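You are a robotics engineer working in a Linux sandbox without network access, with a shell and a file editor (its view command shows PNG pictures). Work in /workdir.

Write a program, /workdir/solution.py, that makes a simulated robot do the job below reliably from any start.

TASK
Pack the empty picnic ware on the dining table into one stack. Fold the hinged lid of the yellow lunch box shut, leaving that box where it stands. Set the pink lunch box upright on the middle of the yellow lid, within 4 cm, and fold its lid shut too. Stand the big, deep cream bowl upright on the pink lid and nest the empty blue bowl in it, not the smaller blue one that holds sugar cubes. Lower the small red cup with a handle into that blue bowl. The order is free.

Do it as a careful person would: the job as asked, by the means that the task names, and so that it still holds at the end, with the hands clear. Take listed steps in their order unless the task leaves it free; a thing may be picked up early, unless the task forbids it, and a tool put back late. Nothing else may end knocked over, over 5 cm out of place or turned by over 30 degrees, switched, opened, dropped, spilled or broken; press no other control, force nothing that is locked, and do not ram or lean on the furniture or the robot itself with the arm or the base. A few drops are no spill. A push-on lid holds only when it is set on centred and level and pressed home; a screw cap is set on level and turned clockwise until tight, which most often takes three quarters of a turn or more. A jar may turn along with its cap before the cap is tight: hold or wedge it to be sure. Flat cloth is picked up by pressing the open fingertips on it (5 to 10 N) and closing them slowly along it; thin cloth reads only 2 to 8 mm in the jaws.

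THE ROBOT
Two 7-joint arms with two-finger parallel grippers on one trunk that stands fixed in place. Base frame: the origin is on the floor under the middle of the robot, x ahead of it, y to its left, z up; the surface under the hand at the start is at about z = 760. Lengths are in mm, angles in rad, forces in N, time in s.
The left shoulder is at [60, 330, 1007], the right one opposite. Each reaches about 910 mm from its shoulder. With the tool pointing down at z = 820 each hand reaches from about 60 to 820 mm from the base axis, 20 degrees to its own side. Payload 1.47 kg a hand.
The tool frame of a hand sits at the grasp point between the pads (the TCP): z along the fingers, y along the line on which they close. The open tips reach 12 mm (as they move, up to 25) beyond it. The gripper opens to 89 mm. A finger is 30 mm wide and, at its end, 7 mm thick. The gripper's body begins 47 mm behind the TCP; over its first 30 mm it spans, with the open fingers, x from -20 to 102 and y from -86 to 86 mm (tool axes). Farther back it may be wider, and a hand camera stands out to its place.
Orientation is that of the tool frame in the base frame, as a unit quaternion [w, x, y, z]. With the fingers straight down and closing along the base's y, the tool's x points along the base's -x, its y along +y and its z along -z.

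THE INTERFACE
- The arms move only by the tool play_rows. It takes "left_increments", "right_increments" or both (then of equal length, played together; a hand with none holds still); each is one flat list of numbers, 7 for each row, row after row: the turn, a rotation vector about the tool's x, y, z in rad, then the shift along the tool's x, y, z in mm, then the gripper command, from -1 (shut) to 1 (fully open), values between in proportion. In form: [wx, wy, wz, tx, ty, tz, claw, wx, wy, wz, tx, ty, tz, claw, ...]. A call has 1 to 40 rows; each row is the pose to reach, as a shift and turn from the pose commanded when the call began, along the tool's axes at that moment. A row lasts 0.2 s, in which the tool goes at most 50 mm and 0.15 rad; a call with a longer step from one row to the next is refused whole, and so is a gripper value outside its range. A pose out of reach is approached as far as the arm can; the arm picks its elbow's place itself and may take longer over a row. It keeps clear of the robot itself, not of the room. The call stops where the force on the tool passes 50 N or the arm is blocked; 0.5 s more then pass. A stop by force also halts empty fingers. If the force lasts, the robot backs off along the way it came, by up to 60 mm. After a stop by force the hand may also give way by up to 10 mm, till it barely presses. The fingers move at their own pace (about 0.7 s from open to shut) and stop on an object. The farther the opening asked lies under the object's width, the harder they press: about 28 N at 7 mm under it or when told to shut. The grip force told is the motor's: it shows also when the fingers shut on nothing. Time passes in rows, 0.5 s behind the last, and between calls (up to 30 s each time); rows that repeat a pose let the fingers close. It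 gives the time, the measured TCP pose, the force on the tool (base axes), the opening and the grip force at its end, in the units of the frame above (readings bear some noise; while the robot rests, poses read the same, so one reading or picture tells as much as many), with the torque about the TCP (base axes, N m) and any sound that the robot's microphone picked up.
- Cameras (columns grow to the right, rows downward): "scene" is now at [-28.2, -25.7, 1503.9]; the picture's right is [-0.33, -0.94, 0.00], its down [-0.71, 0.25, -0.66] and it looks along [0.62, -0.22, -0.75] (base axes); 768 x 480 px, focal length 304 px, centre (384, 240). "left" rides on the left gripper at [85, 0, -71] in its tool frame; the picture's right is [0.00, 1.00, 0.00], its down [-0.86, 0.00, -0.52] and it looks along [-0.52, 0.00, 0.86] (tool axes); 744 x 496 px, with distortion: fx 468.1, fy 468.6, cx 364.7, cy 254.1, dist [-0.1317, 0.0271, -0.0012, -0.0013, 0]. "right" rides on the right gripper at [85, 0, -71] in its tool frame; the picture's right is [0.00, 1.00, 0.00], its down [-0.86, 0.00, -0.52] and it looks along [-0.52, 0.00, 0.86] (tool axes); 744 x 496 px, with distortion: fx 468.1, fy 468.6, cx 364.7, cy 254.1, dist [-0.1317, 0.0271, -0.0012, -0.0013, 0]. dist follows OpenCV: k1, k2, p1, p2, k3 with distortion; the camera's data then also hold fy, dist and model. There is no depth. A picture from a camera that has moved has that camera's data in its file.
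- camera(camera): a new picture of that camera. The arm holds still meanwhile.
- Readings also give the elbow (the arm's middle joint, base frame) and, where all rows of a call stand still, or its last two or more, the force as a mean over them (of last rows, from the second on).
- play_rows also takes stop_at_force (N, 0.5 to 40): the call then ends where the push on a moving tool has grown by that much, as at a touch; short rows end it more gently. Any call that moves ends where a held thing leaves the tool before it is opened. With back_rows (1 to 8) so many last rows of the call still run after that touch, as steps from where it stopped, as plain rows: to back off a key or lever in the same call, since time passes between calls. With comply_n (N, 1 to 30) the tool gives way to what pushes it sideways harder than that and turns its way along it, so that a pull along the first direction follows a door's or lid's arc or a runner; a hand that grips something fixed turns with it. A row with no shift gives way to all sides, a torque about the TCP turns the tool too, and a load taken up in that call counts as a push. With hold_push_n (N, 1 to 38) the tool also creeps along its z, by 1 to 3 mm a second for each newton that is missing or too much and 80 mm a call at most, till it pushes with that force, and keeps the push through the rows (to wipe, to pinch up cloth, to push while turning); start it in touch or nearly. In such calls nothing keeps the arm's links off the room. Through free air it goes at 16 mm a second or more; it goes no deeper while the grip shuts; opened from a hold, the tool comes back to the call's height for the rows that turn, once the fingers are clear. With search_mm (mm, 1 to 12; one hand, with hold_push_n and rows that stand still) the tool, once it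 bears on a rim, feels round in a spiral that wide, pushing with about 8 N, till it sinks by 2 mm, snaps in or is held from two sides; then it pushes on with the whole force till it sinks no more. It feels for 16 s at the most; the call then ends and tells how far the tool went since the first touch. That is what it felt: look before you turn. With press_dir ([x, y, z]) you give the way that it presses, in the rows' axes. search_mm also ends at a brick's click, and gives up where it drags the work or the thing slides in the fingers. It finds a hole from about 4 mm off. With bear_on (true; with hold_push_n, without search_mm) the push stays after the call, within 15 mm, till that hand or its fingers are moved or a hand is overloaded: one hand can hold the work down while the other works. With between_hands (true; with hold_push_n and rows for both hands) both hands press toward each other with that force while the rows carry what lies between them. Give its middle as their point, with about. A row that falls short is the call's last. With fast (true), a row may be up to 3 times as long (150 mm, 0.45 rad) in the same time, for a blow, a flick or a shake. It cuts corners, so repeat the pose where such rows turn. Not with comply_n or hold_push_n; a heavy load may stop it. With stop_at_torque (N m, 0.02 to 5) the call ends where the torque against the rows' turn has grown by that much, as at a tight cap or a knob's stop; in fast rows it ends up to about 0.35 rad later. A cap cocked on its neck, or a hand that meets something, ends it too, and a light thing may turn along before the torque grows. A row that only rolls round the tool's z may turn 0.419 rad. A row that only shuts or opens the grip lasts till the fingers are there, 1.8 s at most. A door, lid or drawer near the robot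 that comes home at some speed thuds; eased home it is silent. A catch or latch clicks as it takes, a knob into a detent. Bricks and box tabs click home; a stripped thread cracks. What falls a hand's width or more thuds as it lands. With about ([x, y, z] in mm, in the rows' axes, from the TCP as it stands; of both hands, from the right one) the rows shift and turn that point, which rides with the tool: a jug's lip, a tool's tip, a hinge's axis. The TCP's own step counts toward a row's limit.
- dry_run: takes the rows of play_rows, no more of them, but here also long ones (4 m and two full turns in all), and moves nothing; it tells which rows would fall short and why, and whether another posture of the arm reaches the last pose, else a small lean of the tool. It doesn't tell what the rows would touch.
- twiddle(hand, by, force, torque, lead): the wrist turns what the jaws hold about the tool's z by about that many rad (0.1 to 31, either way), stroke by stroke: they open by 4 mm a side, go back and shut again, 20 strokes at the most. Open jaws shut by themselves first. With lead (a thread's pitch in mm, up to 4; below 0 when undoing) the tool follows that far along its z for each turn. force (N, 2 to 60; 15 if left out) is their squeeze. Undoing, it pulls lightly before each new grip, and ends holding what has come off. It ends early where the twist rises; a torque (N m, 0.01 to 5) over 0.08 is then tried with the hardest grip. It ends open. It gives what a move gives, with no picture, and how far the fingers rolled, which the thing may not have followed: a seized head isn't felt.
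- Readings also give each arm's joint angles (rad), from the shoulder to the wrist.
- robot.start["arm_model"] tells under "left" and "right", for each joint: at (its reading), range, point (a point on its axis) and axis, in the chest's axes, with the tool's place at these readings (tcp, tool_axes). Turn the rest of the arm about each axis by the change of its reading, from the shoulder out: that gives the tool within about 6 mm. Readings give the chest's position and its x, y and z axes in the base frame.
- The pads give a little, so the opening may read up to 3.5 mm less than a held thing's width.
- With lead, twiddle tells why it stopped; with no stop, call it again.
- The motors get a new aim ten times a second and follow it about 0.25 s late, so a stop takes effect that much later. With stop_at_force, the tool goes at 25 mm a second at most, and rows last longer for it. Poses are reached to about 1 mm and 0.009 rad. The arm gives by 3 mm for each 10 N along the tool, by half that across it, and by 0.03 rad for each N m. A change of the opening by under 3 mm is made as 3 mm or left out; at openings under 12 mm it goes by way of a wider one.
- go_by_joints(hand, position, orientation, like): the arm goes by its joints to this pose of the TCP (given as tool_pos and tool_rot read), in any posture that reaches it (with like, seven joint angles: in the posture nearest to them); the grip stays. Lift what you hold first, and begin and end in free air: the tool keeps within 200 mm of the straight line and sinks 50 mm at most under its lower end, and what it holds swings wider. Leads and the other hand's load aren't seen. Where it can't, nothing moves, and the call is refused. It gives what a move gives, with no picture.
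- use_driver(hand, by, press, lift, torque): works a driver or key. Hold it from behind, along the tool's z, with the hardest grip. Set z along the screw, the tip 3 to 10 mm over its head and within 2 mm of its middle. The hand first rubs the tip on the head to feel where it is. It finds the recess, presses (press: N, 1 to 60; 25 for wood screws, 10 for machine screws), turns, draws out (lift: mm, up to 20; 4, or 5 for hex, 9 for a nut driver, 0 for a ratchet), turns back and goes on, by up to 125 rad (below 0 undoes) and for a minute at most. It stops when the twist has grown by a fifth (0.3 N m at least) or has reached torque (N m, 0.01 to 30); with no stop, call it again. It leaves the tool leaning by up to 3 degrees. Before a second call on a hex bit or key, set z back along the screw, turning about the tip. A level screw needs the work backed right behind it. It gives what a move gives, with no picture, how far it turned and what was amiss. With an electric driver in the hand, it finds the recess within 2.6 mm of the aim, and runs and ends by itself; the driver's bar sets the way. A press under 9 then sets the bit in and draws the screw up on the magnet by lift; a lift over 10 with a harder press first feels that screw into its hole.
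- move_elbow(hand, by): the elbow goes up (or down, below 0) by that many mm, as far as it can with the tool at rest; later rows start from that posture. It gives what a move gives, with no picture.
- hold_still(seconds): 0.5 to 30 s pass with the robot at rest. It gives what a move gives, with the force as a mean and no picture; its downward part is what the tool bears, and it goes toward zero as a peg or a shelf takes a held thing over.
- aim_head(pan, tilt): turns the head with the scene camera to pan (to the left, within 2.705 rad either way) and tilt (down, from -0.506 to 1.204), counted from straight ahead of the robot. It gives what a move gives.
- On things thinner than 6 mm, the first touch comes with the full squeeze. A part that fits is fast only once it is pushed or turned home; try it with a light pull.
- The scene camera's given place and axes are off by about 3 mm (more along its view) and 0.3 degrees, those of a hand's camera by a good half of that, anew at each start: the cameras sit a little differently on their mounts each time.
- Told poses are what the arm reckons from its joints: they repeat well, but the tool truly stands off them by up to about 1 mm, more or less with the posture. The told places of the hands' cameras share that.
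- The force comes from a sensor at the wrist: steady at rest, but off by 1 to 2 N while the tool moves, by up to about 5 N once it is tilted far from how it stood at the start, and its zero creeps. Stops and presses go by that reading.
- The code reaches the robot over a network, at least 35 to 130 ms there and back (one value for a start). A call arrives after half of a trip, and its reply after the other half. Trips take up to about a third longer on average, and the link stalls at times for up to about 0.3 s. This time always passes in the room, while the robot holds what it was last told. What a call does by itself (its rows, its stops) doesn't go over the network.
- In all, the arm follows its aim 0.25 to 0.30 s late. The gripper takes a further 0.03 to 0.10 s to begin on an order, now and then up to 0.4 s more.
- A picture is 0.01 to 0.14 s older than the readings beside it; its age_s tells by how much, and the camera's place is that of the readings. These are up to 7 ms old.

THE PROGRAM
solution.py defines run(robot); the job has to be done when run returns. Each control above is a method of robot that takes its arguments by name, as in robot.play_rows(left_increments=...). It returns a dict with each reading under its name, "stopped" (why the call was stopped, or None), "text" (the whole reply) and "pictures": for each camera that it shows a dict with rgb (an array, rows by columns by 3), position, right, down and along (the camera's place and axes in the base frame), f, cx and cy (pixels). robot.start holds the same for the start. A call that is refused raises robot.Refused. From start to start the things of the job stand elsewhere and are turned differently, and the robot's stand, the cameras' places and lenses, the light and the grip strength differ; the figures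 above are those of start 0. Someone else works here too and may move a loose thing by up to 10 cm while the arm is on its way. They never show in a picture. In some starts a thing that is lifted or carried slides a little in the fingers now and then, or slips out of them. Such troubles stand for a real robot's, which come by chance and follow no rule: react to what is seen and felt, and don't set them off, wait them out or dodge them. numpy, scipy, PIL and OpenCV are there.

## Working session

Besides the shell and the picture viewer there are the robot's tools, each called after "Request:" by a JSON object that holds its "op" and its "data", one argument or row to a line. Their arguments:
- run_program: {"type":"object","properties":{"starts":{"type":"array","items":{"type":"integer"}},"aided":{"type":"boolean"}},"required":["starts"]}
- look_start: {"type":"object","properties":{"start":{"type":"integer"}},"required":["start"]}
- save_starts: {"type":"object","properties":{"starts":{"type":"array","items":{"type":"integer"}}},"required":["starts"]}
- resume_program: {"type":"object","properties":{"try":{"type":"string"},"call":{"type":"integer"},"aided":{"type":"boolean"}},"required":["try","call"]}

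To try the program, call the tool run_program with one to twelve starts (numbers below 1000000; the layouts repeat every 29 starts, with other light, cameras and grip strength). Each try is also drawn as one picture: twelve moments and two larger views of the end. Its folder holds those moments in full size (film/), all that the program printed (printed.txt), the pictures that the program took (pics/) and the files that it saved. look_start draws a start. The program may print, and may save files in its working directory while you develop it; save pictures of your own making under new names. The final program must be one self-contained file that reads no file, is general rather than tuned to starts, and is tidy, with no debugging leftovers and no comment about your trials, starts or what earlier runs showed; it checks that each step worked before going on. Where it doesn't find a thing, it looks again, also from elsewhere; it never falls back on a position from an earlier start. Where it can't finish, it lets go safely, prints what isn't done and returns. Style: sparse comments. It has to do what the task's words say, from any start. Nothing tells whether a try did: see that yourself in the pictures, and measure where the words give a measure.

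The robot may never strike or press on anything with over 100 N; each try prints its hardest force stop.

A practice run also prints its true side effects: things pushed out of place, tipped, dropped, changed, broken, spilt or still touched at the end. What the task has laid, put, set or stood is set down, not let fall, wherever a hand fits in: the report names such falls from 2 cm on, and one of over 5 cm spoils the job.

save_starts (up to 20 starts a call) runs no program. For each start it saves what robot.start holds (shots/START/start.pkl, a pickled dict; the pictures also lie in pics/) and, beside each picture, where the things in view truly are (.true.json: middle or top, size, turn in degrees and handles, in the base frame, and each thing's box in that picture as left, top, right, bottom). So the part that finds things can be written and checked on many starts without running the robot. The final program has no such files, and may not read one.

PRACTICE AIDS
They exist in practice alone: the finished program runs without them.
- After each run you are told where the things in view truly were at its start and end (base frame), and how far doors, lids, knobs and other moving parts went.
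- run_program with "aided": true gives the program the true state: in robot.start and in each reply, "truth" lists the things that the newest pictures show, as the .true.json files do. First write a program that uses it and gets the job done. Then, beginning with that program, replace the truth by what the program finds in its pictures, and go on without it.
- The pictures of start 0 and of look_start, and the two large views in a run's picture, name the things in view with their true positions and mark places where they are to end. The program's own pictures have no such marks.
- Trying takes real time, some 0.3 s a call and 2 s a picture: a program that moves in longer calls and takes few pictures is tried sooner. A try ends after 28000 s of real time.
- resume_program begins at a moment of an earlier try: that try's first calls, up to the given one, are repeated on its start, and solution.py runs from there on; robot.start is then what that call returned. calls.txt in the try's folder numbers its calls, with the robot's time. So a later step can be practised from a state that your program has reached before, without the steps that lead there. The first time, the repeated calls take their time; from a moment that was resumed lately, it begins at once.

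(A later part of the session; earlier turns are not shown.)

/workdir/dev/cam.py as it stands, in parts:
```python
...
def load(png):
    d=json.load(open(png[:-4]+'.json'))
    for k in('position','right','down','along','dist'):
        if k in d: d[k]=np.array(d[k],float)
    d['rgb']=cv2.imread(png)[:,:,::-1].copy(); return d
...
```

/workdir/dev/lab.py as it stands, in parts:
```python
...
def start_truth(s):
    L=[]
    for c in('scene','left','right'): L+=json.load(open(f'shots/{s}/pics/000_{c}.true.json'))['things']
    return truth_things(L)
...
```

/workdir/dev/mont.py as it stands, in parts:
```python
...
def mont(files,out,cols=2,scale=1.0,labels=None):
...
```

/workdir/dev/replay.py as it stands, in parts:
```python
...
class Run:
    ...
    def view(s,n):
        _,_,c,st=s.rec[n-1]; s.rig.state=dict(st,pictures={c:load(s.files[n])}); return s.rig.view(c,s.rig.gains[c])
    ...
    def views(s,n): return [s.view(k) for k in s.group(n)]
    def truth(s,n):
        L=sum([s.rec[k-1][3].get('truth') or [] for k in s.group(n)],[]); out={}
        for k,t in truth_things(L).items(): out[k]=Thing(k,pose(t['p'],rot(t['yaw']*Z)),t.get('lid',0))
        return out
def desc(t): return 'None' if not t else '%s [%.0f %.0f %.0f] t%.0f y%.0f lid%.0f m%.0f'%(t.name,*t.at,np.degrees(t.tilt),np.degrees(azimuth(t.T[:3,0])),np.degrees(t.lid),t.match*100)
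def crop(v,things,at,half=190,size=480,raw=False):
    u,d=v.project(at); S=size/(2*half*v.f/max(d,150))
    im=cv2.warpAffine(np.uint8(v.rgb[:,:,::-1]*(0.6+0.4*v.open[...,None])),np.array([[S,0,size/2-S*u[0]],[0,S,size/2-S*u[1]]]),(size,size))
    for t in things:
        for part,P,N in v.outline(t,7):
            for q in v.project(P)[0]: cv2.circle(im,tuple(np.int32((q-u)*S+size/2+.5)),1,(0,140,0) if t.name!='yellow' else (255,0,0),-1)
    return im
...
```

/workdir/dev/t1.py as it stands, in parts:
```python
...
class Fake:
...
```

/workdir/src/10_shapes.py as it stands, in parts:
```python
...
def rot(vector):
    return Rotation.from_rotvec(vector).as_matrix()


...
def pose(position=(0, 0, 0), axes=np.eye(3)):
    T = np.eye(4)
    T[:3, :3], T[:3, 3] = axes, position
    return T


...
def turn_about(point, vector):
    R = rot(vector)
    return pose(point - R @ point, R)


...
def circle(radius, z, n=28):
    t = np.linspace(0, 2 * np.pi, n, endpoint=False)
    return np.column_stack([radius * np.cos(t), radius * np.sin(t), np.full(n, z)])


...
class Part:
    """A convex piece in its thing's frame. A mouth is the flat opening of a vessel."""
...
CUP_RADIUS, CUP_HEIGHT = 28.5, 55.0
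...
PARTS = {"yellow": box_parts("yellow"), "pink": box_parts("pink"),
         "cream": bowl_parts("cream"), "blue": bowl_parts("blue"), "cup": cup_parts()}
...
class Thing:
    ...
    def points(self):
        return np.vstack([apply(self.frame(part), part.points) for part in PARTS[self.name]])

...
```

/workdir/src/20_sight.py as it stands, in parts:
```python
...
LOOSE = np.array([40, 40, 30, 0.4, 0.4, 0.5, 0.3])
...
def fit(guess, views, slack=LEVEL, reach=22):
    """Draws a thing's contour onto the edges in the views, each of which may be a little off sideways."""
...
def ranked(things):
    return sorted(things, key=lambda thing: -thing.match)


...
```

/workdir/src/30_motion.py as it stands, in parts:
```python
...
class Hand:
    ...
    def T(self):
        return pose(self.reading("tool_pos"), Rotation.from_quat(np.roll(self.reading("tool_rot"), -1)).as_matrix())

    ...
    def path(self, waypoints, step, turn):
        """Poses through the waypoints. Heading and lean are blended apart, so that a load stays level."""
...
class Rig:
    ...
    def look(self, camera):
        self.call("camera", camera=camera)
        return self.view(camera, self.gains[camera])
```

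Request:
{"op": "run_program", "data": {
  "starts": [3,0,1,2],
  "aided": true
}}

```text
start 3: the program ran to its end; ended at 286 s after 150 calls; force stops 0; side effects: lunch box was pushed out of place; picture: runs/009_start3/film.png
truly, at the start (base frame, mm): lunch box lid middle [278.0, -150.0, 870.0], turned to 105.0 degrees (shut 0.0, open 105.0); lunch box middle [391.0, 267.0, 781.0], turned 161.0 degrees; second lunch box lid middle [355.0, 161.0, 870.0], turned to 105.0 degrees (shut 0.0, open 105.0); mixing bowl middle [600.0, -180.0, 795.0], turned 90.0 degrees; soup bowl middle [675.0, 43.0, 791.0], turned -104.0 degrees; coffee cup middle [617.0, 201.0, 788.0], turned 145.0 degrees; lunch box middle [390.0, -150.0, 781.0], turned 90.0 degrees; soda siphon stand gas button middle [830.0, 220.0, 1170.0], slid to -0.0 (shut 0.0, open 6.0); soda stand head middle [830.0, 220.0, 1145.0], slid to 0.0 (shut 0.0, open 150.0); nutcracker lever middle [580.0, 579.0, 939.0], turned to 0.0 degrees (shut 0.0, open 60.0)
truly, at the end (base frame, mm): lunch box lid middle [383.0, -366.0, 827.0], turned to -0.0 degrees (shut 0.0, open 105.0); lunch box middle [382.0, -366.0, 856.0], turned -58.0 degrees; second lunch box lid middle [380.0, -368.0, 901.0], turned to -0.0 degrees (shut 0.0, open 105.0); mixing bowl middle [373.0, -369.0, 944.0], turned 116.0 degrees; soup bowl middle [373.0, -374.0, 944.0], turned -62.0 degrees; coffee cup middle [372.0, -365.0, 947.0], turned 97.0 degrees; nutcracker lever middle [580.0, 579.0, 939.0], turned to 0.0 degrees (shut 0.0, open 60.0); music box lid middle [568.0, -480.0, 840.0], turned to -0.0 degrees (shut 0.0, open 100.0); lunch box middle [380.0, -367.0, 781.0], turned 122.0 degrees
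truly, parts that move: lunch box lid turns from 0 (shut) to 105 (open) degrees: 105 at the start, -0 to 105 on the way, -0 at the end; second lunch box lid turns from 0 (shut) to 105 (open) degrees: 105 at the start, -0 to 105 on the way, -0 at the end; soda siphon stand gas button slides from 0 (shut) to 6 (open) mm: -0 at the start, -0 to -0 on the way, -0 at the end; soda stand head slides from 0 (shut) to 150 (open) mm: 0 at the start, 0 to 0 on the way, 0 at the end; nutcracker lever turns from 0 (shut) to 60 (open) degrees: 0 at the start, 0 to 0 on the way, 0 at the end; music box lid turns from 0 (shut) to 100 (open) degrees: -0 at the start, -0 to -0 on the way, -0 at the end; coffee mill crank turns from 0 (shut) to 360 (open) degrees: 0 at the start, 0 to 0 on the way, 0 at the end; music box crank turns from 0 (shut) to 360 (open) degrees: 0 at the start, 0 to 0 on the way, 0 at the end
Done.

start 0: the program ran to its end; ended at 334 s after 173 calls; force stops 0; side effects: none; picture: runs/009_start0/film.png
truly, at the start (base frame, mm): lunch box lid middle [378.0, -200.0, 870.0], turned to 105.0 degrees (shut 0.0, open 105.0); lunch box middle [396.0, 32.0, 781.0], turned -176.0 degrees; second lunch box lid middle [404.0, -76.0, 872.0], turned to 102.5 degrees (shut 0.0, open 105.0); mixing bowl middle [696.0, -302.0, 795.0], turned 3.0 degrees; soup bowl middle [699.0, 16.0, 791.0], turned -53.0 degrees; coffee cup middle [753.0, 194.0, 788.0], turned 63.0 degrees
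truly, at the end (base frame, mm): lunch box lid middle [492.0, -200.0, 827.0], turned to -0.0 degrees (shut 0.0, open 105.0); lunch box middle [489.0, -199.0, 856.0], turned 90.0 degrees; second lunch box lid middle [492.0, -199.0, 901.0], turned to -0.0 degrees (shut 0.0, open 105.0); mixing bowl middle [488.0, -198.0, 944.0], turned 5.0 degrees; soup bowl middle [490.0, -196.0, 944.0], turned -51.0 degrees; coffee cup middle [499.0, -199.0, 947.0], turned -18.0 degrees; nutcracker lever middle [680.0, 529.0, 939.0], turned to 0.0 degrees (shut 0.0, open 60.0)
truly, parts that move: lunch box lid turns from 0 (shut) to 105 (open) degrees: 105 at the start, -0 to 105 on the way, -0 at the end; second lunch box lid turns from 0 (shut) to 105 (open) degrees: 102.5 at the start, -0 to 105 on the way, -0 at the end; nutcracker lever turns from 0 (shut) to 60 (open) degrees: 0 at the start, 0 to 0 on the way, 0 at the end; music box lid turns from 0 (shut) to 100 (open) degrees: -0 at the start, -0 to -0 on the way, -0 at the end; coffee mill crank turns from 0 (shut) to 360 (open) degrees: 0 at the start, 0 to 0 on the way, 0 at the end; music box crank turns from 0 (shut) to 360 (open) degrees: 0 at the start, 0 to 0 on the way, 0 at the end; metronome weight slides from 0 (shut) to 90 (open) mm: 45 at the start, 45 to 45 on the way, 45 at the end; soda stand head slides from 0 (shut) to 150 (open) mm: 0 at the start, 0 to 0 on the way, 0 at the end
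lower the cup into the blue bowl: no hand can take cup
lower the cup into the blue bowl: no hand can take cup
lower the cup into the blue bowl: no hand can take cup
lower the cup into the blue bowl: no hand can take cup
lower the cup into the blue bowl: no hand can take cup
lower the cup into the blue bowl: no hand can take cup
Not done: lower the cup into the blue bowl

start 1: the program ran to its end; ended at 345 s after 166 calls; force stops 0; side effects: none; picture: runs/009_start1/film.png
truly, at the start (base frame, mm): lunch box lid middle [278.0, -200.0, 870.0], turned to 105.0 degrees (shut 0.0, open 105.0); lunch box middle [305.0, 287.0, 781.0], turned 157.0 degrees; second lunch box lid middle [261.0, 184.0, 870.0], turned to 105.0 degrees (shut 0.0, open 105.0); mixing bowl middle [575.0, -165.0, 795.0], turned 171.0 degrees; soup bowl middle [571.0, 37.0, 791.0], turned 97.0 degrees; coffee cup middle [578.0, 251.0, 788.0], turned 93.0 degrees; lunch box middle [390.0, -200.0, 781.0], turned 90.0 degrees
truly, at the end (base frame, mm): lunch box lid middle [393.0, -200.0, 827.0], turned to -0.0 degrees (shut 0.0, open 105.0); lunch box middle [389.0, -199.0, 856.0], turned 90.0 degrees; second lunch box lid middle [391.0, -199.0, 901.0], turned to -0.0 degrees (shut 0.0, open 105.0); mixing bowl middle [384.0, -191.0, 944.0], turned -148.0 degrees; soup bowl middle [382.0, -189.0, 944.0], turned 55.0 degrees; coffee cup middle [382.0, -188.0, 947.0], turned 100.0 degrees; nutcracker lever middle [580.0, 529.0, 939.0], turned to 0.0 degrees (shut 0.0, open 60.0); music box lid middle [568.0, -530.0, 840.0], turned to -0.0 degrees (shut 0.0, open 100.0)
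truly, parts that move: lunch box lid turns from 0 (shut) to 105 (open) degrees: 105 at the start, -0 to 105 on the way, -0 at the end; second lunch box lid turns from 0 (shut) to 105 (open) degrees: 105 at the start, -0 to 105 on the way, -0 at the end; nutcracker lever turns from 0 (shut) to 60 (open) degrees: 0 at the start, 0 to 0 on the way, 0 at the end; music box lid turns from 0 (shut) to 100 (open) degrees: -0 at the start, -0 to -0 on the way, -0 at the end; coffee mill crank turns from 0 (shut) to 360 (open) degrees: 0 at the start, 0 to 0 on the way, 0 at the end; music box crank turns from 0 (shut) to 360 (open) degrees: 0 at the start, 0 to 0 on the way, 0 at the end; soda stand head slides from 0 (shut) to 150 (open) mm: 0 at the start, 0 to 0 on the way, 0 at the end
lower the cup into the blue bowl: no hand can take cup
lower the cup into the blue bowl: no hand can take cup
lower the cup into the blue bowl: no hand can take cup
lower the cup into the blue bowl: no hand can take cup
lower the cup into the blue bowl: no hand can take cup
lower the cup into the blue bowl: no hand can take cup
Not done: lower the cup into the blue bowl

start 2: the program ran to its end; ended at 341 s after 176 calls; force stops 0; side effects: none; picture: runs/009_start2/film.png
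truly, at the start (base frame, mm): lunch box lid middle [328.0, -100.0, 870.0], turned to 105.0 degrees (shut 0.0, open 105.0); lunch box middle [429.0, 221.0, 781.0], turned -152.0 degrees; second lunch box lid middle [481.0, 122.0, 870.0], turned to 105.0 degrees (shut 0.0, open 105.0); mixing bowl middle [660.0, -214.0, 795.0], turned -79.0 degrees; soup bowl middle [684.0, 157.0, 791.0], turned -94.0 degrees; coffee cup middle [646.0, 326.0, 788.0], turned -149.0 degrees; lunch box middle [440.0, -100.0, 781.0], turned 90.0 degrees
truly, at the end (base frame, mm): lunch box lid middle [442.0, -100.0, 827.0], turned to -0.0 degrees (shut 0.0, open 105.0); lunch box middle [432.0, -101.0, 856.0], turned 91.0 degrees; second lunch box lid middle [434.0, -101.0, 901.0], turned to -0.0 degrees (shut 0.0, open 105.0); mixing bowl middle [431.0, -99.0, 944.0], turned -57.0 degrees; soup bowl middle [430.0, -96.0, 944.0], turned -114.0 degrees; coffee cup middle [432.0, -102.0, 945.0], turned 159.0 degrees; nutcracker lever middle [630.0, 628.0, 939.0], turned to 0.0 degrees (shut 0.0, open 60.0)
truly, parts that move: lunch box lid turns from 0 (shut) to 105 (open) degrees: 105 at the start, -0 to 105 on the way, -0 at the end; second lunch box lid turns from 0 (shut) to 105 (open) degrees: 105 at the start, -0 to 105 on the way, -0 at the end; nutcracker lever turns from 0 (shut) to 60 (open) degrees: 0 at the start, 0 to 0 on the way, 0 at the end; music box lid turns from 0 (shut) to 100 (open) degrees: -0 at the start, -0 to -0 on the way, -0 at the end; coffee mill crank turns from 0 (shut) to 360 (open) degrees: 0 at the start, 0 to 0 on the way, 0 at the end; music box crank turns from 0 (shut) to 360 (open) degrees: 0 at the start, 0 to 0 on the way, 0 at the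 end; soda stand head slides from 0 (shut) to 150 (open) mm: 0 at the start, 0 to 0 on the way, 0 at the end; soda siphon stand gas button slides from 0 (shut) to 6 (open) mm: -0 at the start, -0 to -0 on the way, -0 at the end
lower the cup into the blue bowl: no hand can take cup
lower the cup into the blue bowl: no hand can take cup
lower the cup into the blue bowl: no hand can take cup
lower the cup into the blue bowl: no hand can take cup
lower the cup into the blue bowl: no hand can take cup
lower the cup into the blue bowl: no hand can take cup
Not done: lower the cup into the blue bowl
```

```bash
cd /workdir; head -50 runs/009_start3/log.txt | cut -c1-200 | grep -v ' see .*\(cream\|blue\|cup\)'; for s in 0 1 2; do echo == $s; grep -n -A14 'PLAN cup' runs/009_start$s/log.txt | grep -v '   #' | cut -c1-170; grep ' see .* cup' runs/009_start$s/log.txt | tail -2; done
```

```text
   #2 t10 l n40 [314 487 1189] F[0.5, 0.0, 0.0] g88.8  
   #3 t11 l n3 [311 500 1190] F[0.5, 0.1, -0.1] g88.8  
   #4 t20 r n40 [313 -482 1190] F[0.3, -0.1, -0.2] g88.8  
   #5 t21 r n3 [310 -499 1190] F[-0.1, -0.2, -0.1] g88.8  
 see #8 pink[391 267 780] t0 y71 lid105 m93 T[391 267 781] y71 lid105 t0
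 see #8 yellow[389 -149 780] t0 y0 lid105 m90 T[390 -150 782] y0 lid105
   #9 t31 l n24 [226 -149 986] F[0.1, 0.2, -0.1] g0.0  
 near #10 yellow[390 -149 780] t0 y0 lid105 m98 T[390 -150 781] y0 lid105 t0 
   #11 t35 l n9 [224 -150 916] F[0.1, 0.0, 0.3] g0.0 stop=4.0 
   #12 t38 l n16 [395 -148 904] F[0.2, 0.2, 0.2] g0.0  
   #13 t41 l n10 [437 -149 880] F[0.1, 0.1, 0.0] g0.0 stop=6 
   #14 t43 l n10 [438 -149 864] F[0.3, -0.2, 1.2] g0.0 stop=3 stopped in row 8 (left hand): TOUCH
   #15 t45 l n8 [438 -149 862] F[-1.8, 2.4, 9.8] g0.0 hold=10 
   #16 t48 l n8 [439 -149 858] F[-1.7, 4.8, 16.4] g0.0 hold=17 heard: click
   #17 t49 l n4 [436 -147 898] F[0.2, 0.2, -0.1] g0.0  
   #18 t55 l n26 [311 499 1193] F[0.7, -0.1, -0.1] g0.0  
 see #21 pink[391 267 780] t0 y71 lid105 m93 T[391 267 781] y71 lid105 t0
 see #21 yellow[390 -149 780] t0 y-0 lid0 m90 T[390 -150 782] y0 lid-0
PLAN pink right at [285 278 797] z [ 0.12 -0.04 -0.99] x [0.32 0.95 0.  ] cost 18.2 to [366 -46 871] z [-0.   -0.12 -0.99] cost 1.3 0.1s
   #22 t64 r n33 [273 282 906] F[0.0, 0.0, -0.1] g35.6  
 near #23 pink[389 267 780] t0 y71 lid107 m87 T[391 267 781] y71 lid105 t0 
   #24 t66 r n5 [278 278 841] F[0.1, 0.1, -0.1] g35.6  
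 near #25 pink[389 266 780] t0 y72 lid101 m95 T[391 267 781] y71 lid105 t0 MOVED
   #26 t67 r n4 [270 280 906] F[0.0, -0.3, -0.3] g35.6  
PLAN pink right at [283 276 797] z [ 0.12 -0.04 -0.99] x [0.31 0.95 0.  ] cost 17.7 to [366 -46 871] z [-0.   -0.12 -0.99] cost 1.3 0.1s
   #27 t70 r n11 [271 281 907] F[0.0, 0.3, 0.0] g35.6  
 near #28 pink[389 267 780] t0 y72 lid107 m85 T[391 267 781] y71 lid105 t0 MOVED
PLAN pink right at [283 277 797] z [ 0.12 -0.04 -0.99] x [0.32 0.95 0.  ] cost 17.9 to [366 -46 871] z [-0.   -0.12 -0.99] cost 1.3 0.0s
   #29 t73 r n11 [271 281 906] F[0.4, -0.2, -0.1] g35.6  
 near #30 pink[389 267 780] t0 y71 lid107 m85 T[391 267 781] y71 lid105 t0 
   #31 t75 r n5 [278 279 842] F[0.2, 0.2, -0.5] g35.6  
 near #32 pink[389 267 780] t0 y72 lid102 m93 T[391 267 781] y71 lid105 t0 
   #33 t76 r n1 [279 278 839] F[0.2, 0.0, -0.3] g35.6  
   #34 t78 r n9 [284 277 797] F[0.1, 0.3, -0.2] g35.6 stop=4.0 
   #35 t80 r n1 [284 277 797] F[0.7, 0.0, -0.1] g2.9  
   #36 t81 r n4 [284 276 824] F[0.3, -0.3, 1.5] g2.9  
   #37 t86 r n21 [366 -46 895] F[-0.1, 0.1, -1.5] g3.2  
 held #39 pink[390 -149 879] t0 y0 lid102 m93 T[388 -137 816] y1 lid105 t21 | yellow[390 -149 780] t0 y-0 lid0 m90 T[380 -355 781] y31 lid-0 t0
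   #40 t87 r n1 [366 -46 899] F[0.4, 0.3, -1.6] g3.2  
   #41 t89 r n10 [366 -46 859] F[0.0, 0.7, -0.8] g3.2 stop=3.5 
   #42 t91 r n1 [366 -46 859] F[0.2, 0.1, -0.2] g22.0  
   #43 t93 r n8 [366 -40 904] F[0.2, 0.1, -0.4] g22.0  
   #44 t94 r n2 [366 -35 943] F[0.0, -0.2, -0.5] g22.0  
   #45 t99 r n22 [310 -500 1190] F[0.2, 0.2, -0.4] g22.0  
== 0
116:PLAN cup left at [738 173 805] z [ 0.34  0.37 -0.87] x [0.58 0.64 0.5 ] cost 3.8 to [476 -194 963] z [ 0.41 -0.29 -0.87] cost 15.3 0.2s
118- near #113 cup[752 196 786] t0 y63 m99 T[753 194 788] t0 y62 
120- near #115 cup[752 195 786] t0 y63 m98 T[753 194 788] t0 y62 
126- held #122 cup[500 -203 1034] t4 y-18 m81 T[499 -202 1032] t1 y-19 | blue[492 -198 943] t0 m93 T[490 -196 944] t0
 see #169 cup[510 -133 860] t0 y165 m51 T[499 -199 947] t0 y-18
 see #173 cup None T[499 -199 947] t0 y-18
== 1
99:PLAN cup left at [577 234 806] z [ 0.08 -0.25 -0.97] x [ 0.29 -0.92  0.26] cost 3.9 to [383 -196 964] z [ 0.11 -0.23 -0.97] cost 5.9 0.4s
101- near #96 cup[582 250 787] t0 y92 m97 T[578 251 788] t0 y94 
103- near #98 cup[580 250 787] t0 y94 m82 T[578 251 788] t0 y94 
109- held #105 cup[380 -176 1033] t3 y101 m34 T[380 -178 1032] t1 y100 | blue[385 -192 943] t0 m92 T[382 -189 944] t0
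--
153:PLAN cup right at [387 -200 958] z [ 0.04 -0.26 -0.97] x [ 0.16 -0.95  0.26] cost 21.2 to [389 -191 964] z [ 0.2  -0.17 -0.97] cost 1.7 0.5s
155- near #158 cup[382 -185 939] t0 y99 m80 T[382 -188 947] t0 y99 
157- see #161 cup[801 -195 860] t180 y-169 m65 T[382 -188 947] t0 y99
158- near #161 cup[801 -195 860] t180 y-169 m65 T[382 -188 947] t0 y99 MOVED
160->>> lower the cup into the blue bowl: no hand can take cup
162- see #166 cup None T[382 -188 947] t0 y99
163- see #166 blue[384 -188 943] t0 m70 T[382 -189 944] t0
164->>> Not done: lower the cup into the blue bowl
 see #161 cup[801 -195 860] t180 y-169 m65 T[382 -188 947] t0 y99
 see #166 cup None T[382 -188 947] t0 y99
== 2
116:PLAN cup left at [659 334 805] z [ 0.43  0.25 -0.87] x [0.75 0.43 0.5 ] cost 2.0 to [435 -99 963] z [ 0.47 -0.17 -0.87] cost 3.8 0.4s
118- near #113 cup[644 326 786] t0 y-148 m98 T[646 326 788] t0 y-148 
120- see #116 cup[859 -224 861] t180 y178 m53 T[548 318 786] t17 y-152
121- near #116 cup[859 -224 861] t180 y178 m53 T[548 318 786] t17 y-152 MOVED
123->>> lower the cup into the blue bowl: no hand can take cup
125- see #121 cup[543 317 787] t0 y-165 m49 T[548 318 786] t17 y-152
126- see #121 blue[431 -97 943] t0 m87 T[430 -96 944] t0
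127:PLAN cup left at [558 321 805] z [ 0.48  0.13 -0.87] x [0.84 0.22 0.5 ] cost 1.3 to [435 -99 963] z [ 0.47 -0.17 -0.87] cost 3.8 0.4s
129- near #123 cup[539 315 787] t0 y-152 m84 T[548 318 786] t17 y-152 
131- near #125 cup[539 313 787] t0 y-151 m79 T[548 318 786] t17 y-152 
137- held #132 cup[418 -91 1038] t5 y161 m75 T[429 -98 1034] t18 y159 | blue[431 -95 943] t0 m91 T[430 -96 944] t0
 see #172 cup[389 -45 860] t0 y-126 m52 T[432 -102 945] t17 y158
 see #176 cup None T[432 -102 945] t17 y158
```

View /workdir/runs/009_start3/film.png

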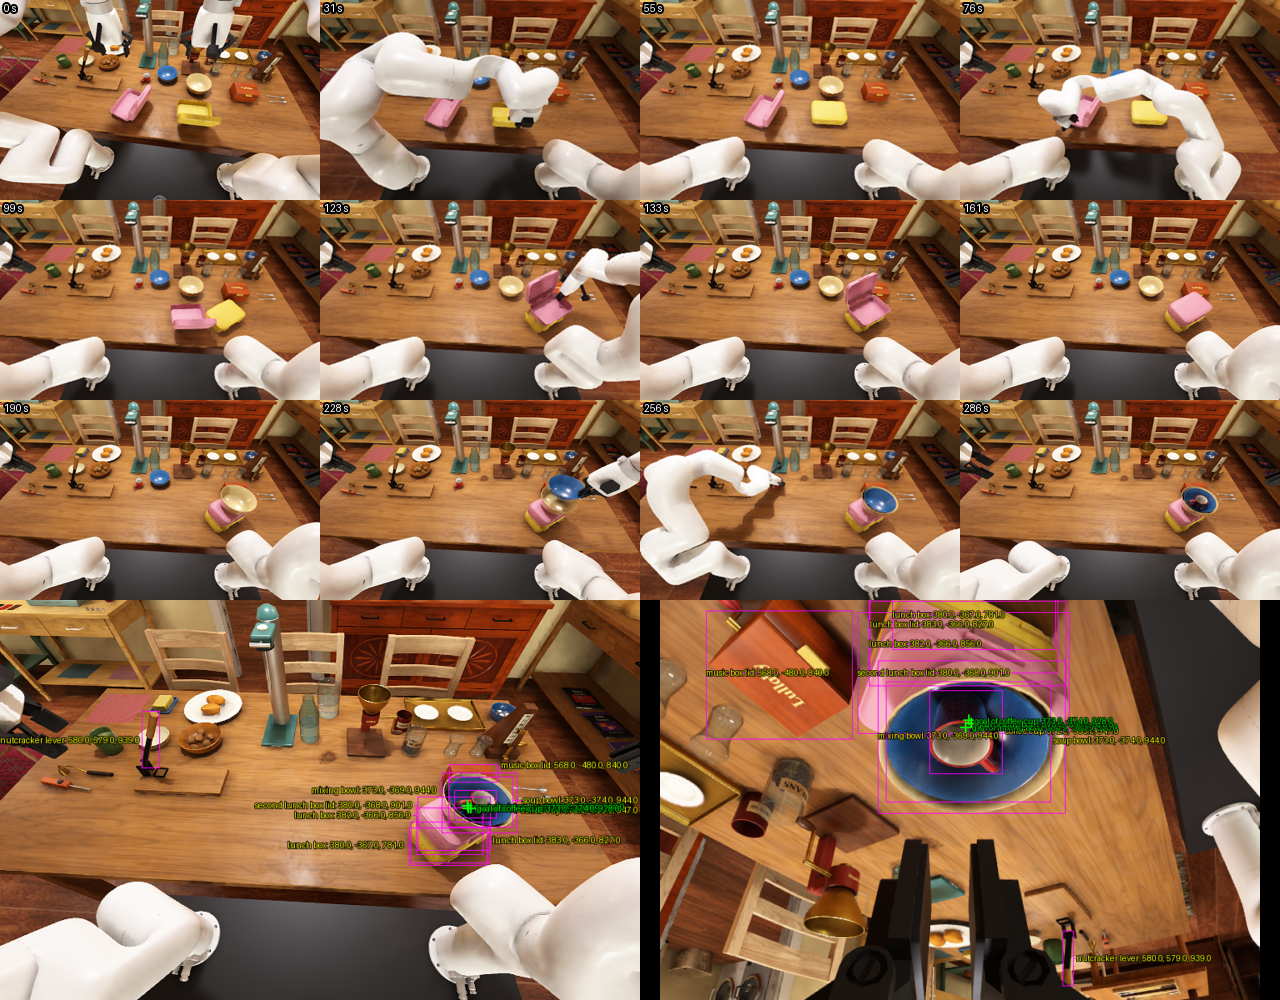

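```bash
cd /workdir && python3 - <<'EOF'
import sys; sys.path.insert(0,'dev')
from replay import *
R=Run('009_start3'); ims=[]
for n in(35,36,37,40,41): s=R.rec[n-1][3]; print(n,s['t'],s['right_tool_pos'],s['right_ft_force'],s['right_ft_torque'],s['right_finger_gap'],s['right_finger_force'])
R8=Run('008_start3')
for n in(31,32,33): s=R8.rec[n-1][3]; print(n,s['t'],s['right_tool_pos'],s['right_ft_force'],s['right_ft_torque'],s['right_finger_gap'],s['right_finger_force'])
for r,n in((R8,34),(R,38),(R,39)): ims.append(cv2.resize(np.uint8(r.view(n).rgb[:,:,::-1]),(640,420)))
for run in('009_start0','009_start1','009_start2'):
    R=Run(run); n=[c[0] for c in R.cams if c[2]=='right'][-1]; V=R.views(n); T=R.truth(n)
    print(run,n,desc(T['cup']),'|',desc(fit(T['cup'],V)),[desc(fit(T['cup'],[v]))[-3:] for v in V])
    ims.append(np.hstack([crop(v,[T['cup']],T['cup'].middle,90,213) for v in V]))
mont(ims,'view/a.png',3,1)
EOF
```

```text
35 79.5 [283.7, 276.6, 797.0] [0.7, 0.0, -0.1] [-0.1, -0.06, 0.02] 2.9 25.6
36 80.9 [284.5, 276.4, 823.9] [0.3, -0.3, 1.5] [-0.08, 0.0, 0.06] 2.9 22.9
37 85.7 [366.4, -45.9, 895.2] [-0.1, 0.1, -1.5] [0.03, -0.01, -0.04] 3.2 25.2
40 86.8 [366.3, -45.6, 898.6] [0.4, 0.3, -1.6] [0.04, -0.02, 0.02] 3.2 25.5
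41 89.4 [366.3, -45.7, 858.9] [0.0, 0.7, -0.8] [0.01, 0.01, -0.04] 3.2 25.6
31 71.6 [284.2, 277.3, 796.6] [0.5, -0.2, 0.2] [-0.02, -0.13, -0.01] 2.9 25.2
32 73.1 [283.8, 277.3, 822.1] [-0.1, 0.2, -2.5] [0.09, 0.21, -0.01] 2.9 24.8
33 78.0 [368.1, -45.4, 900.4] [0.1, 0.1, -2.6] [0.24, -0.03, -0.01] 2.9 25.2
009_start0 173 cup [481 -193 920] t0 y-18 lid0 m0 | cup [480 -193 919] t0 y-28 lid0 m26 ['m46', 'm15', 'm21']
009_start1 166 cup [385 -207 920] t0 y99 lid0 m0 | cup [387 -204 920] t0 y99 lid0 m37 ['m47', ' m0', 'm29']
009_start2 176 cup [450 -109 918] t0 y158 lid0 m0 | cup [450 -107 917] t0 y160 lid0 m26 ['m50', 'm11', ' m1']
```

View /workdir/view/a.png

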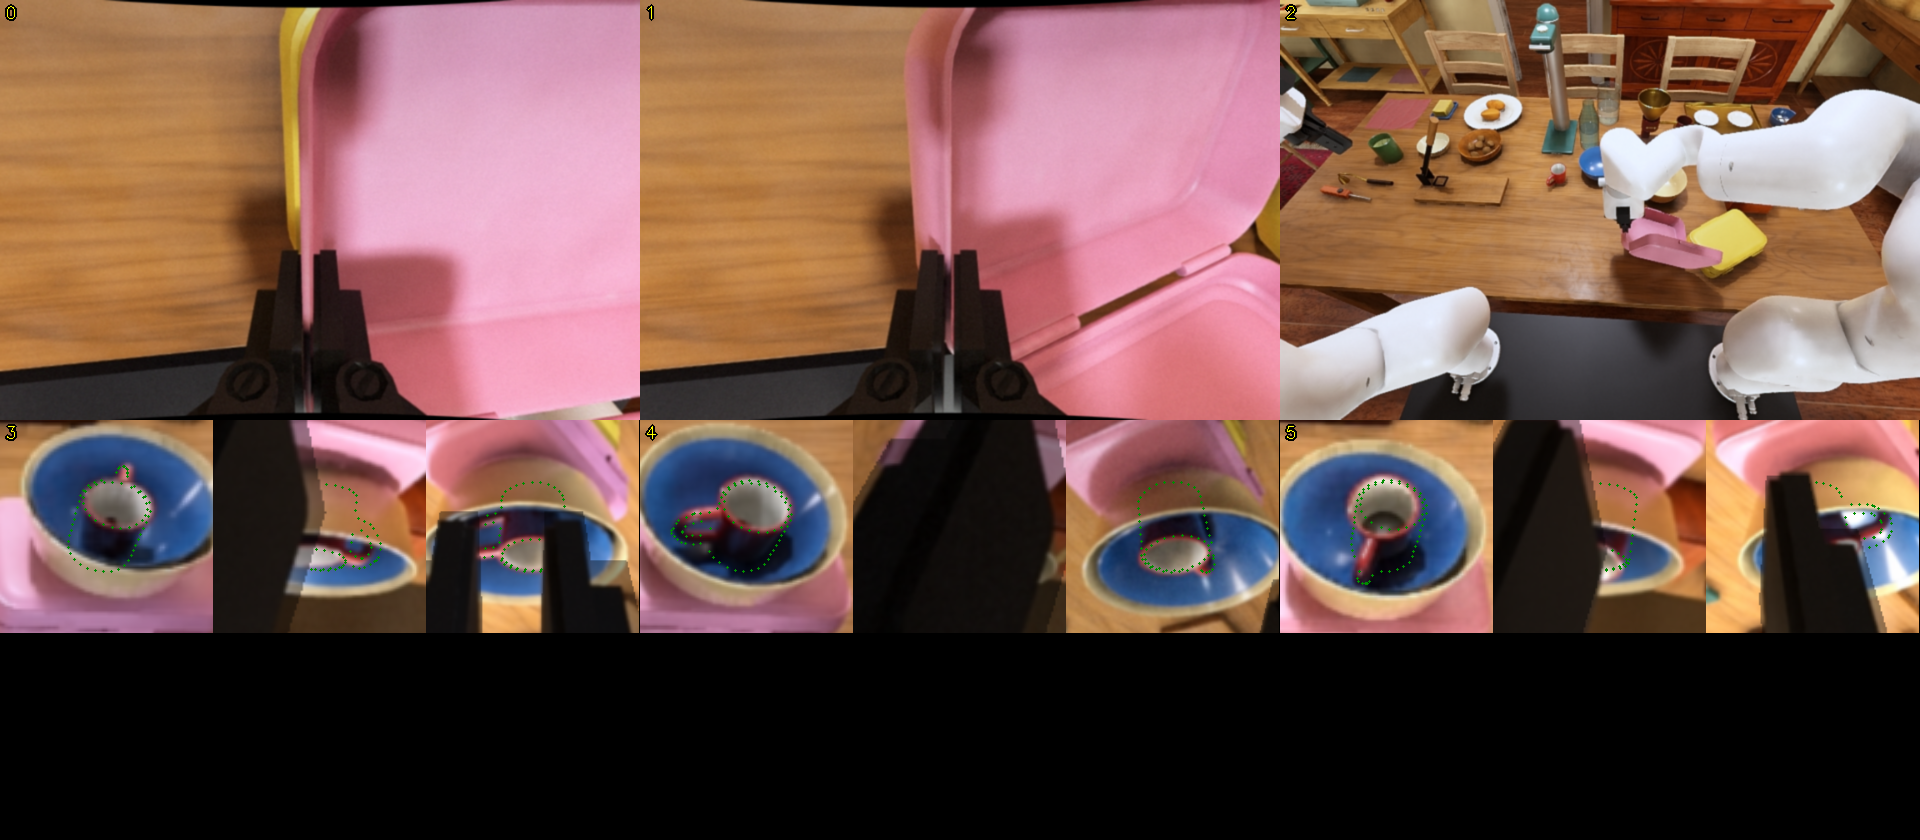

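```bash
cd /workdir && python3 - <<'EOF'
import sys; sys.path.insert(0,'dev')
from replay import *
R=Run('009_start2'); ims=[]
for n in(113,116,121,123,125,132):
    V=R.views(n); T=R.truth(n); t=[x for x in R.rec[n-1][3]['truth'] if x['name']=='coffee cup']; 
    g=T['cup']; best=ranked([fit(replace(g,T=g.T@turn_about(20*X,a*Y)),V,LOOSE,14) for a in(0,.3,-.3)])[0]
    print(n,t[0] if t and n in(113,116) else '',desc(best),'up in own frame',best.T[2,:3].round(2),'lowest %.1f'%best.points()[:,2].min())
    ims+=[crop(v,[best],best.middle,75,320) for v in V]
mont(ims,'view/a.png',5,1)
EOF
```

```text
113 {'name': 'coffee cup', 'centre': [646.0, 326.0, 788.0], 'size': [95.0, 57.0, 55.0], 'yaw': -149.0, 'tilt': 0, 'foot_top_z': [760.0, 815.0], 'handles': [[612.0, 305.0, 791.0]]} cup [663 333 763] t5 y-150 lid0 m99 up in own frame [-0.03  0.08  1.  ] lowest 762.1
116 {'name': 'coffee cup', 'centre': [548.0, 318.0, 786.0], 'size': [95.0, 57.0, 55.0], 'yaw': -152.0, 'tilt': 17, 'foot_top_z': [745.0, 827.0], 'handles': [[513.0, 299.0, 778.0]]} cup [559 328 764] t6 y-149 lid0 m47 up in own frame [-0.08 -0.08  0.99] lowest 762.4
121  cup [571 326 763] t15 y-156 lid0 m64 up in own frame [-0.25  0.04  0.97] lowest 756.9
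123  cup [568 326 767] t15 y-153 lid0 m94 up in own frame [-0.25  0.07  0.97] lowest 761.0
125  cup [569 327 765] t15 y-152 lid0 m83 up in own frame [-0.26  0.05  0.96] lowest 759.1
132  cup [443 -105 1009] t9 y156 lid0 m82 up in own frame [-0.15  0.05  0.99] lowest 1006.3
```

View /workdir/view/a.png

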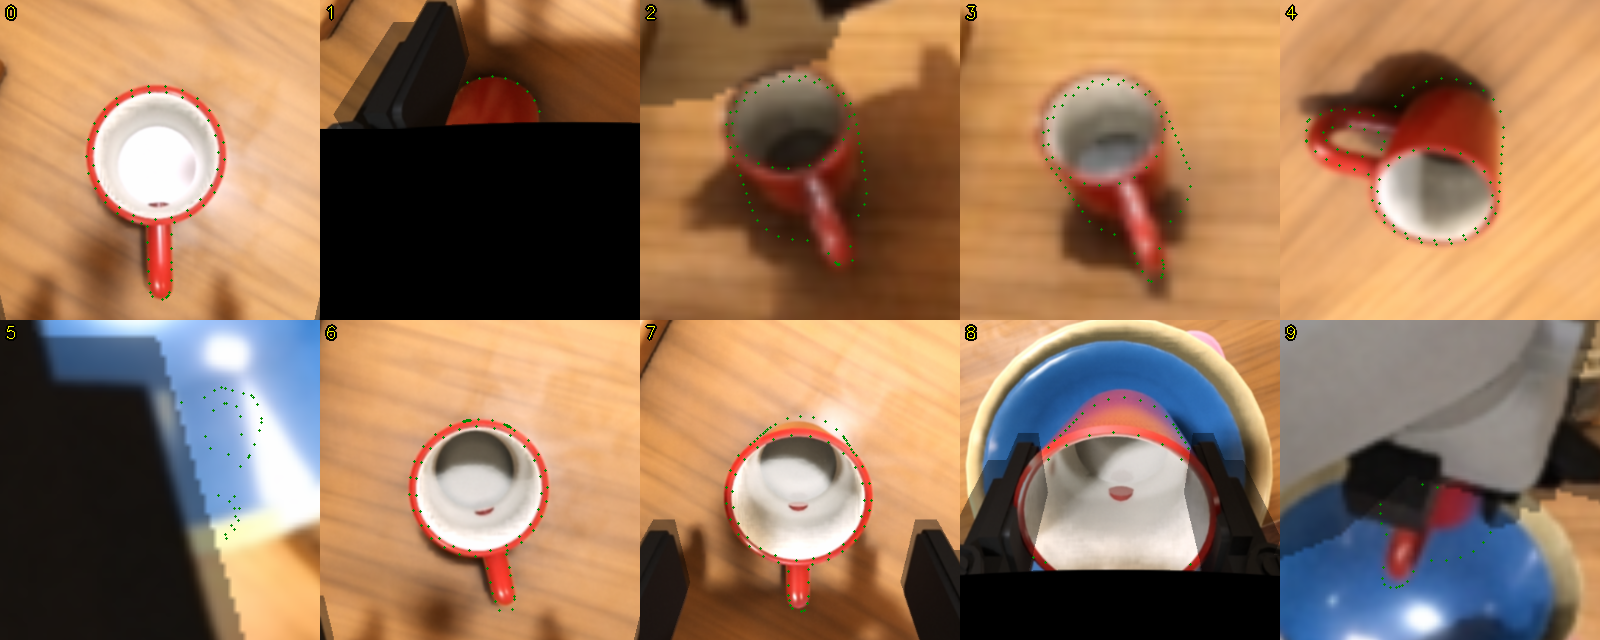

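```bash
cd /workdir && python3 - <<'EOF'
import sys; sys.path.insert(0,'dev')
from replay import *
D=[]
for s in(1,2,3,7,9,12,17,19,23,24,27,35):
    th=start_truth(s); r=Rig(Fake(pickle.load(open(f'shots/{s}/start.pkl','rb'))))
    D.append((Thing('cup',pose(th['cup']['p'],rot(th['cup']['yaw']*Z))),[r.look('left')]))
for run in('009_start0','009_start1','009_start2','009_start3'):
    R=Run(run); D.append((R.truth(8)['cup'],[R.view(7)]))
def build(rb,zk,rk,sp):
    bead = 4.3 * np.vstack([circle(1, 0, 8), [Z, -Z]]); sp=np.array([[x,0,z] for x,z in sp])
    PARTS['cup']=[Part("cup", np.vstack([circle(CUP_RADIUS, CUP_HEIGHT), circle(rk,zk),circle(rb,0)])),Part("white", circle(26, CUP_HEIGHT), "mouth")]+[Part("cup", np.vstack([a + bead, b + bead]), "handle") for a, b in zip(sp, sp[1:])]
def score(p):
    build(p[0],p[1],p[2],[(27,p[3]),(p[4],p[5]),(p[6],p[7]),(p[8],p[9]),(p[10],p[11]),(27,p[12])])
    return np.mean([fit(t,V,reach=6).match for t,V in D])
p=np.array([23,10,27,47,48,47,59,40,61,28,51,16,13.]); b=score(p); print(b)
for st in(3,2,1):
    for i in range(len(p)):
        for d in(st,-st):
            while True:
                q=p.copy(); q[i]+=d*(.5 if i==2 else 1); v=score(q)
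                if v>b+.001: p,b=q,v
                else: break
    print(st,p,round(b,3),flush=True)
score(p); mont([crop(V[0],[fit(t,V,reach=6)],t.middle,70,240) for t,V in D],'view/a.png',8,1)
EOF
```

```text
0.7906609038096204
3 [20. 46. 27. 47. 48. 47. 59. 40. 58. 28. 51. 16. 13.] 0.877
2 [20. 46. 27. 47. 48. 47. 57. 40. 58. 28. 51. 16. 13.] 0.878
1 [20. 46. 27. 47. 48. 46. 57. 40. 58. 28. 51. 16. 13.] 0.879
```

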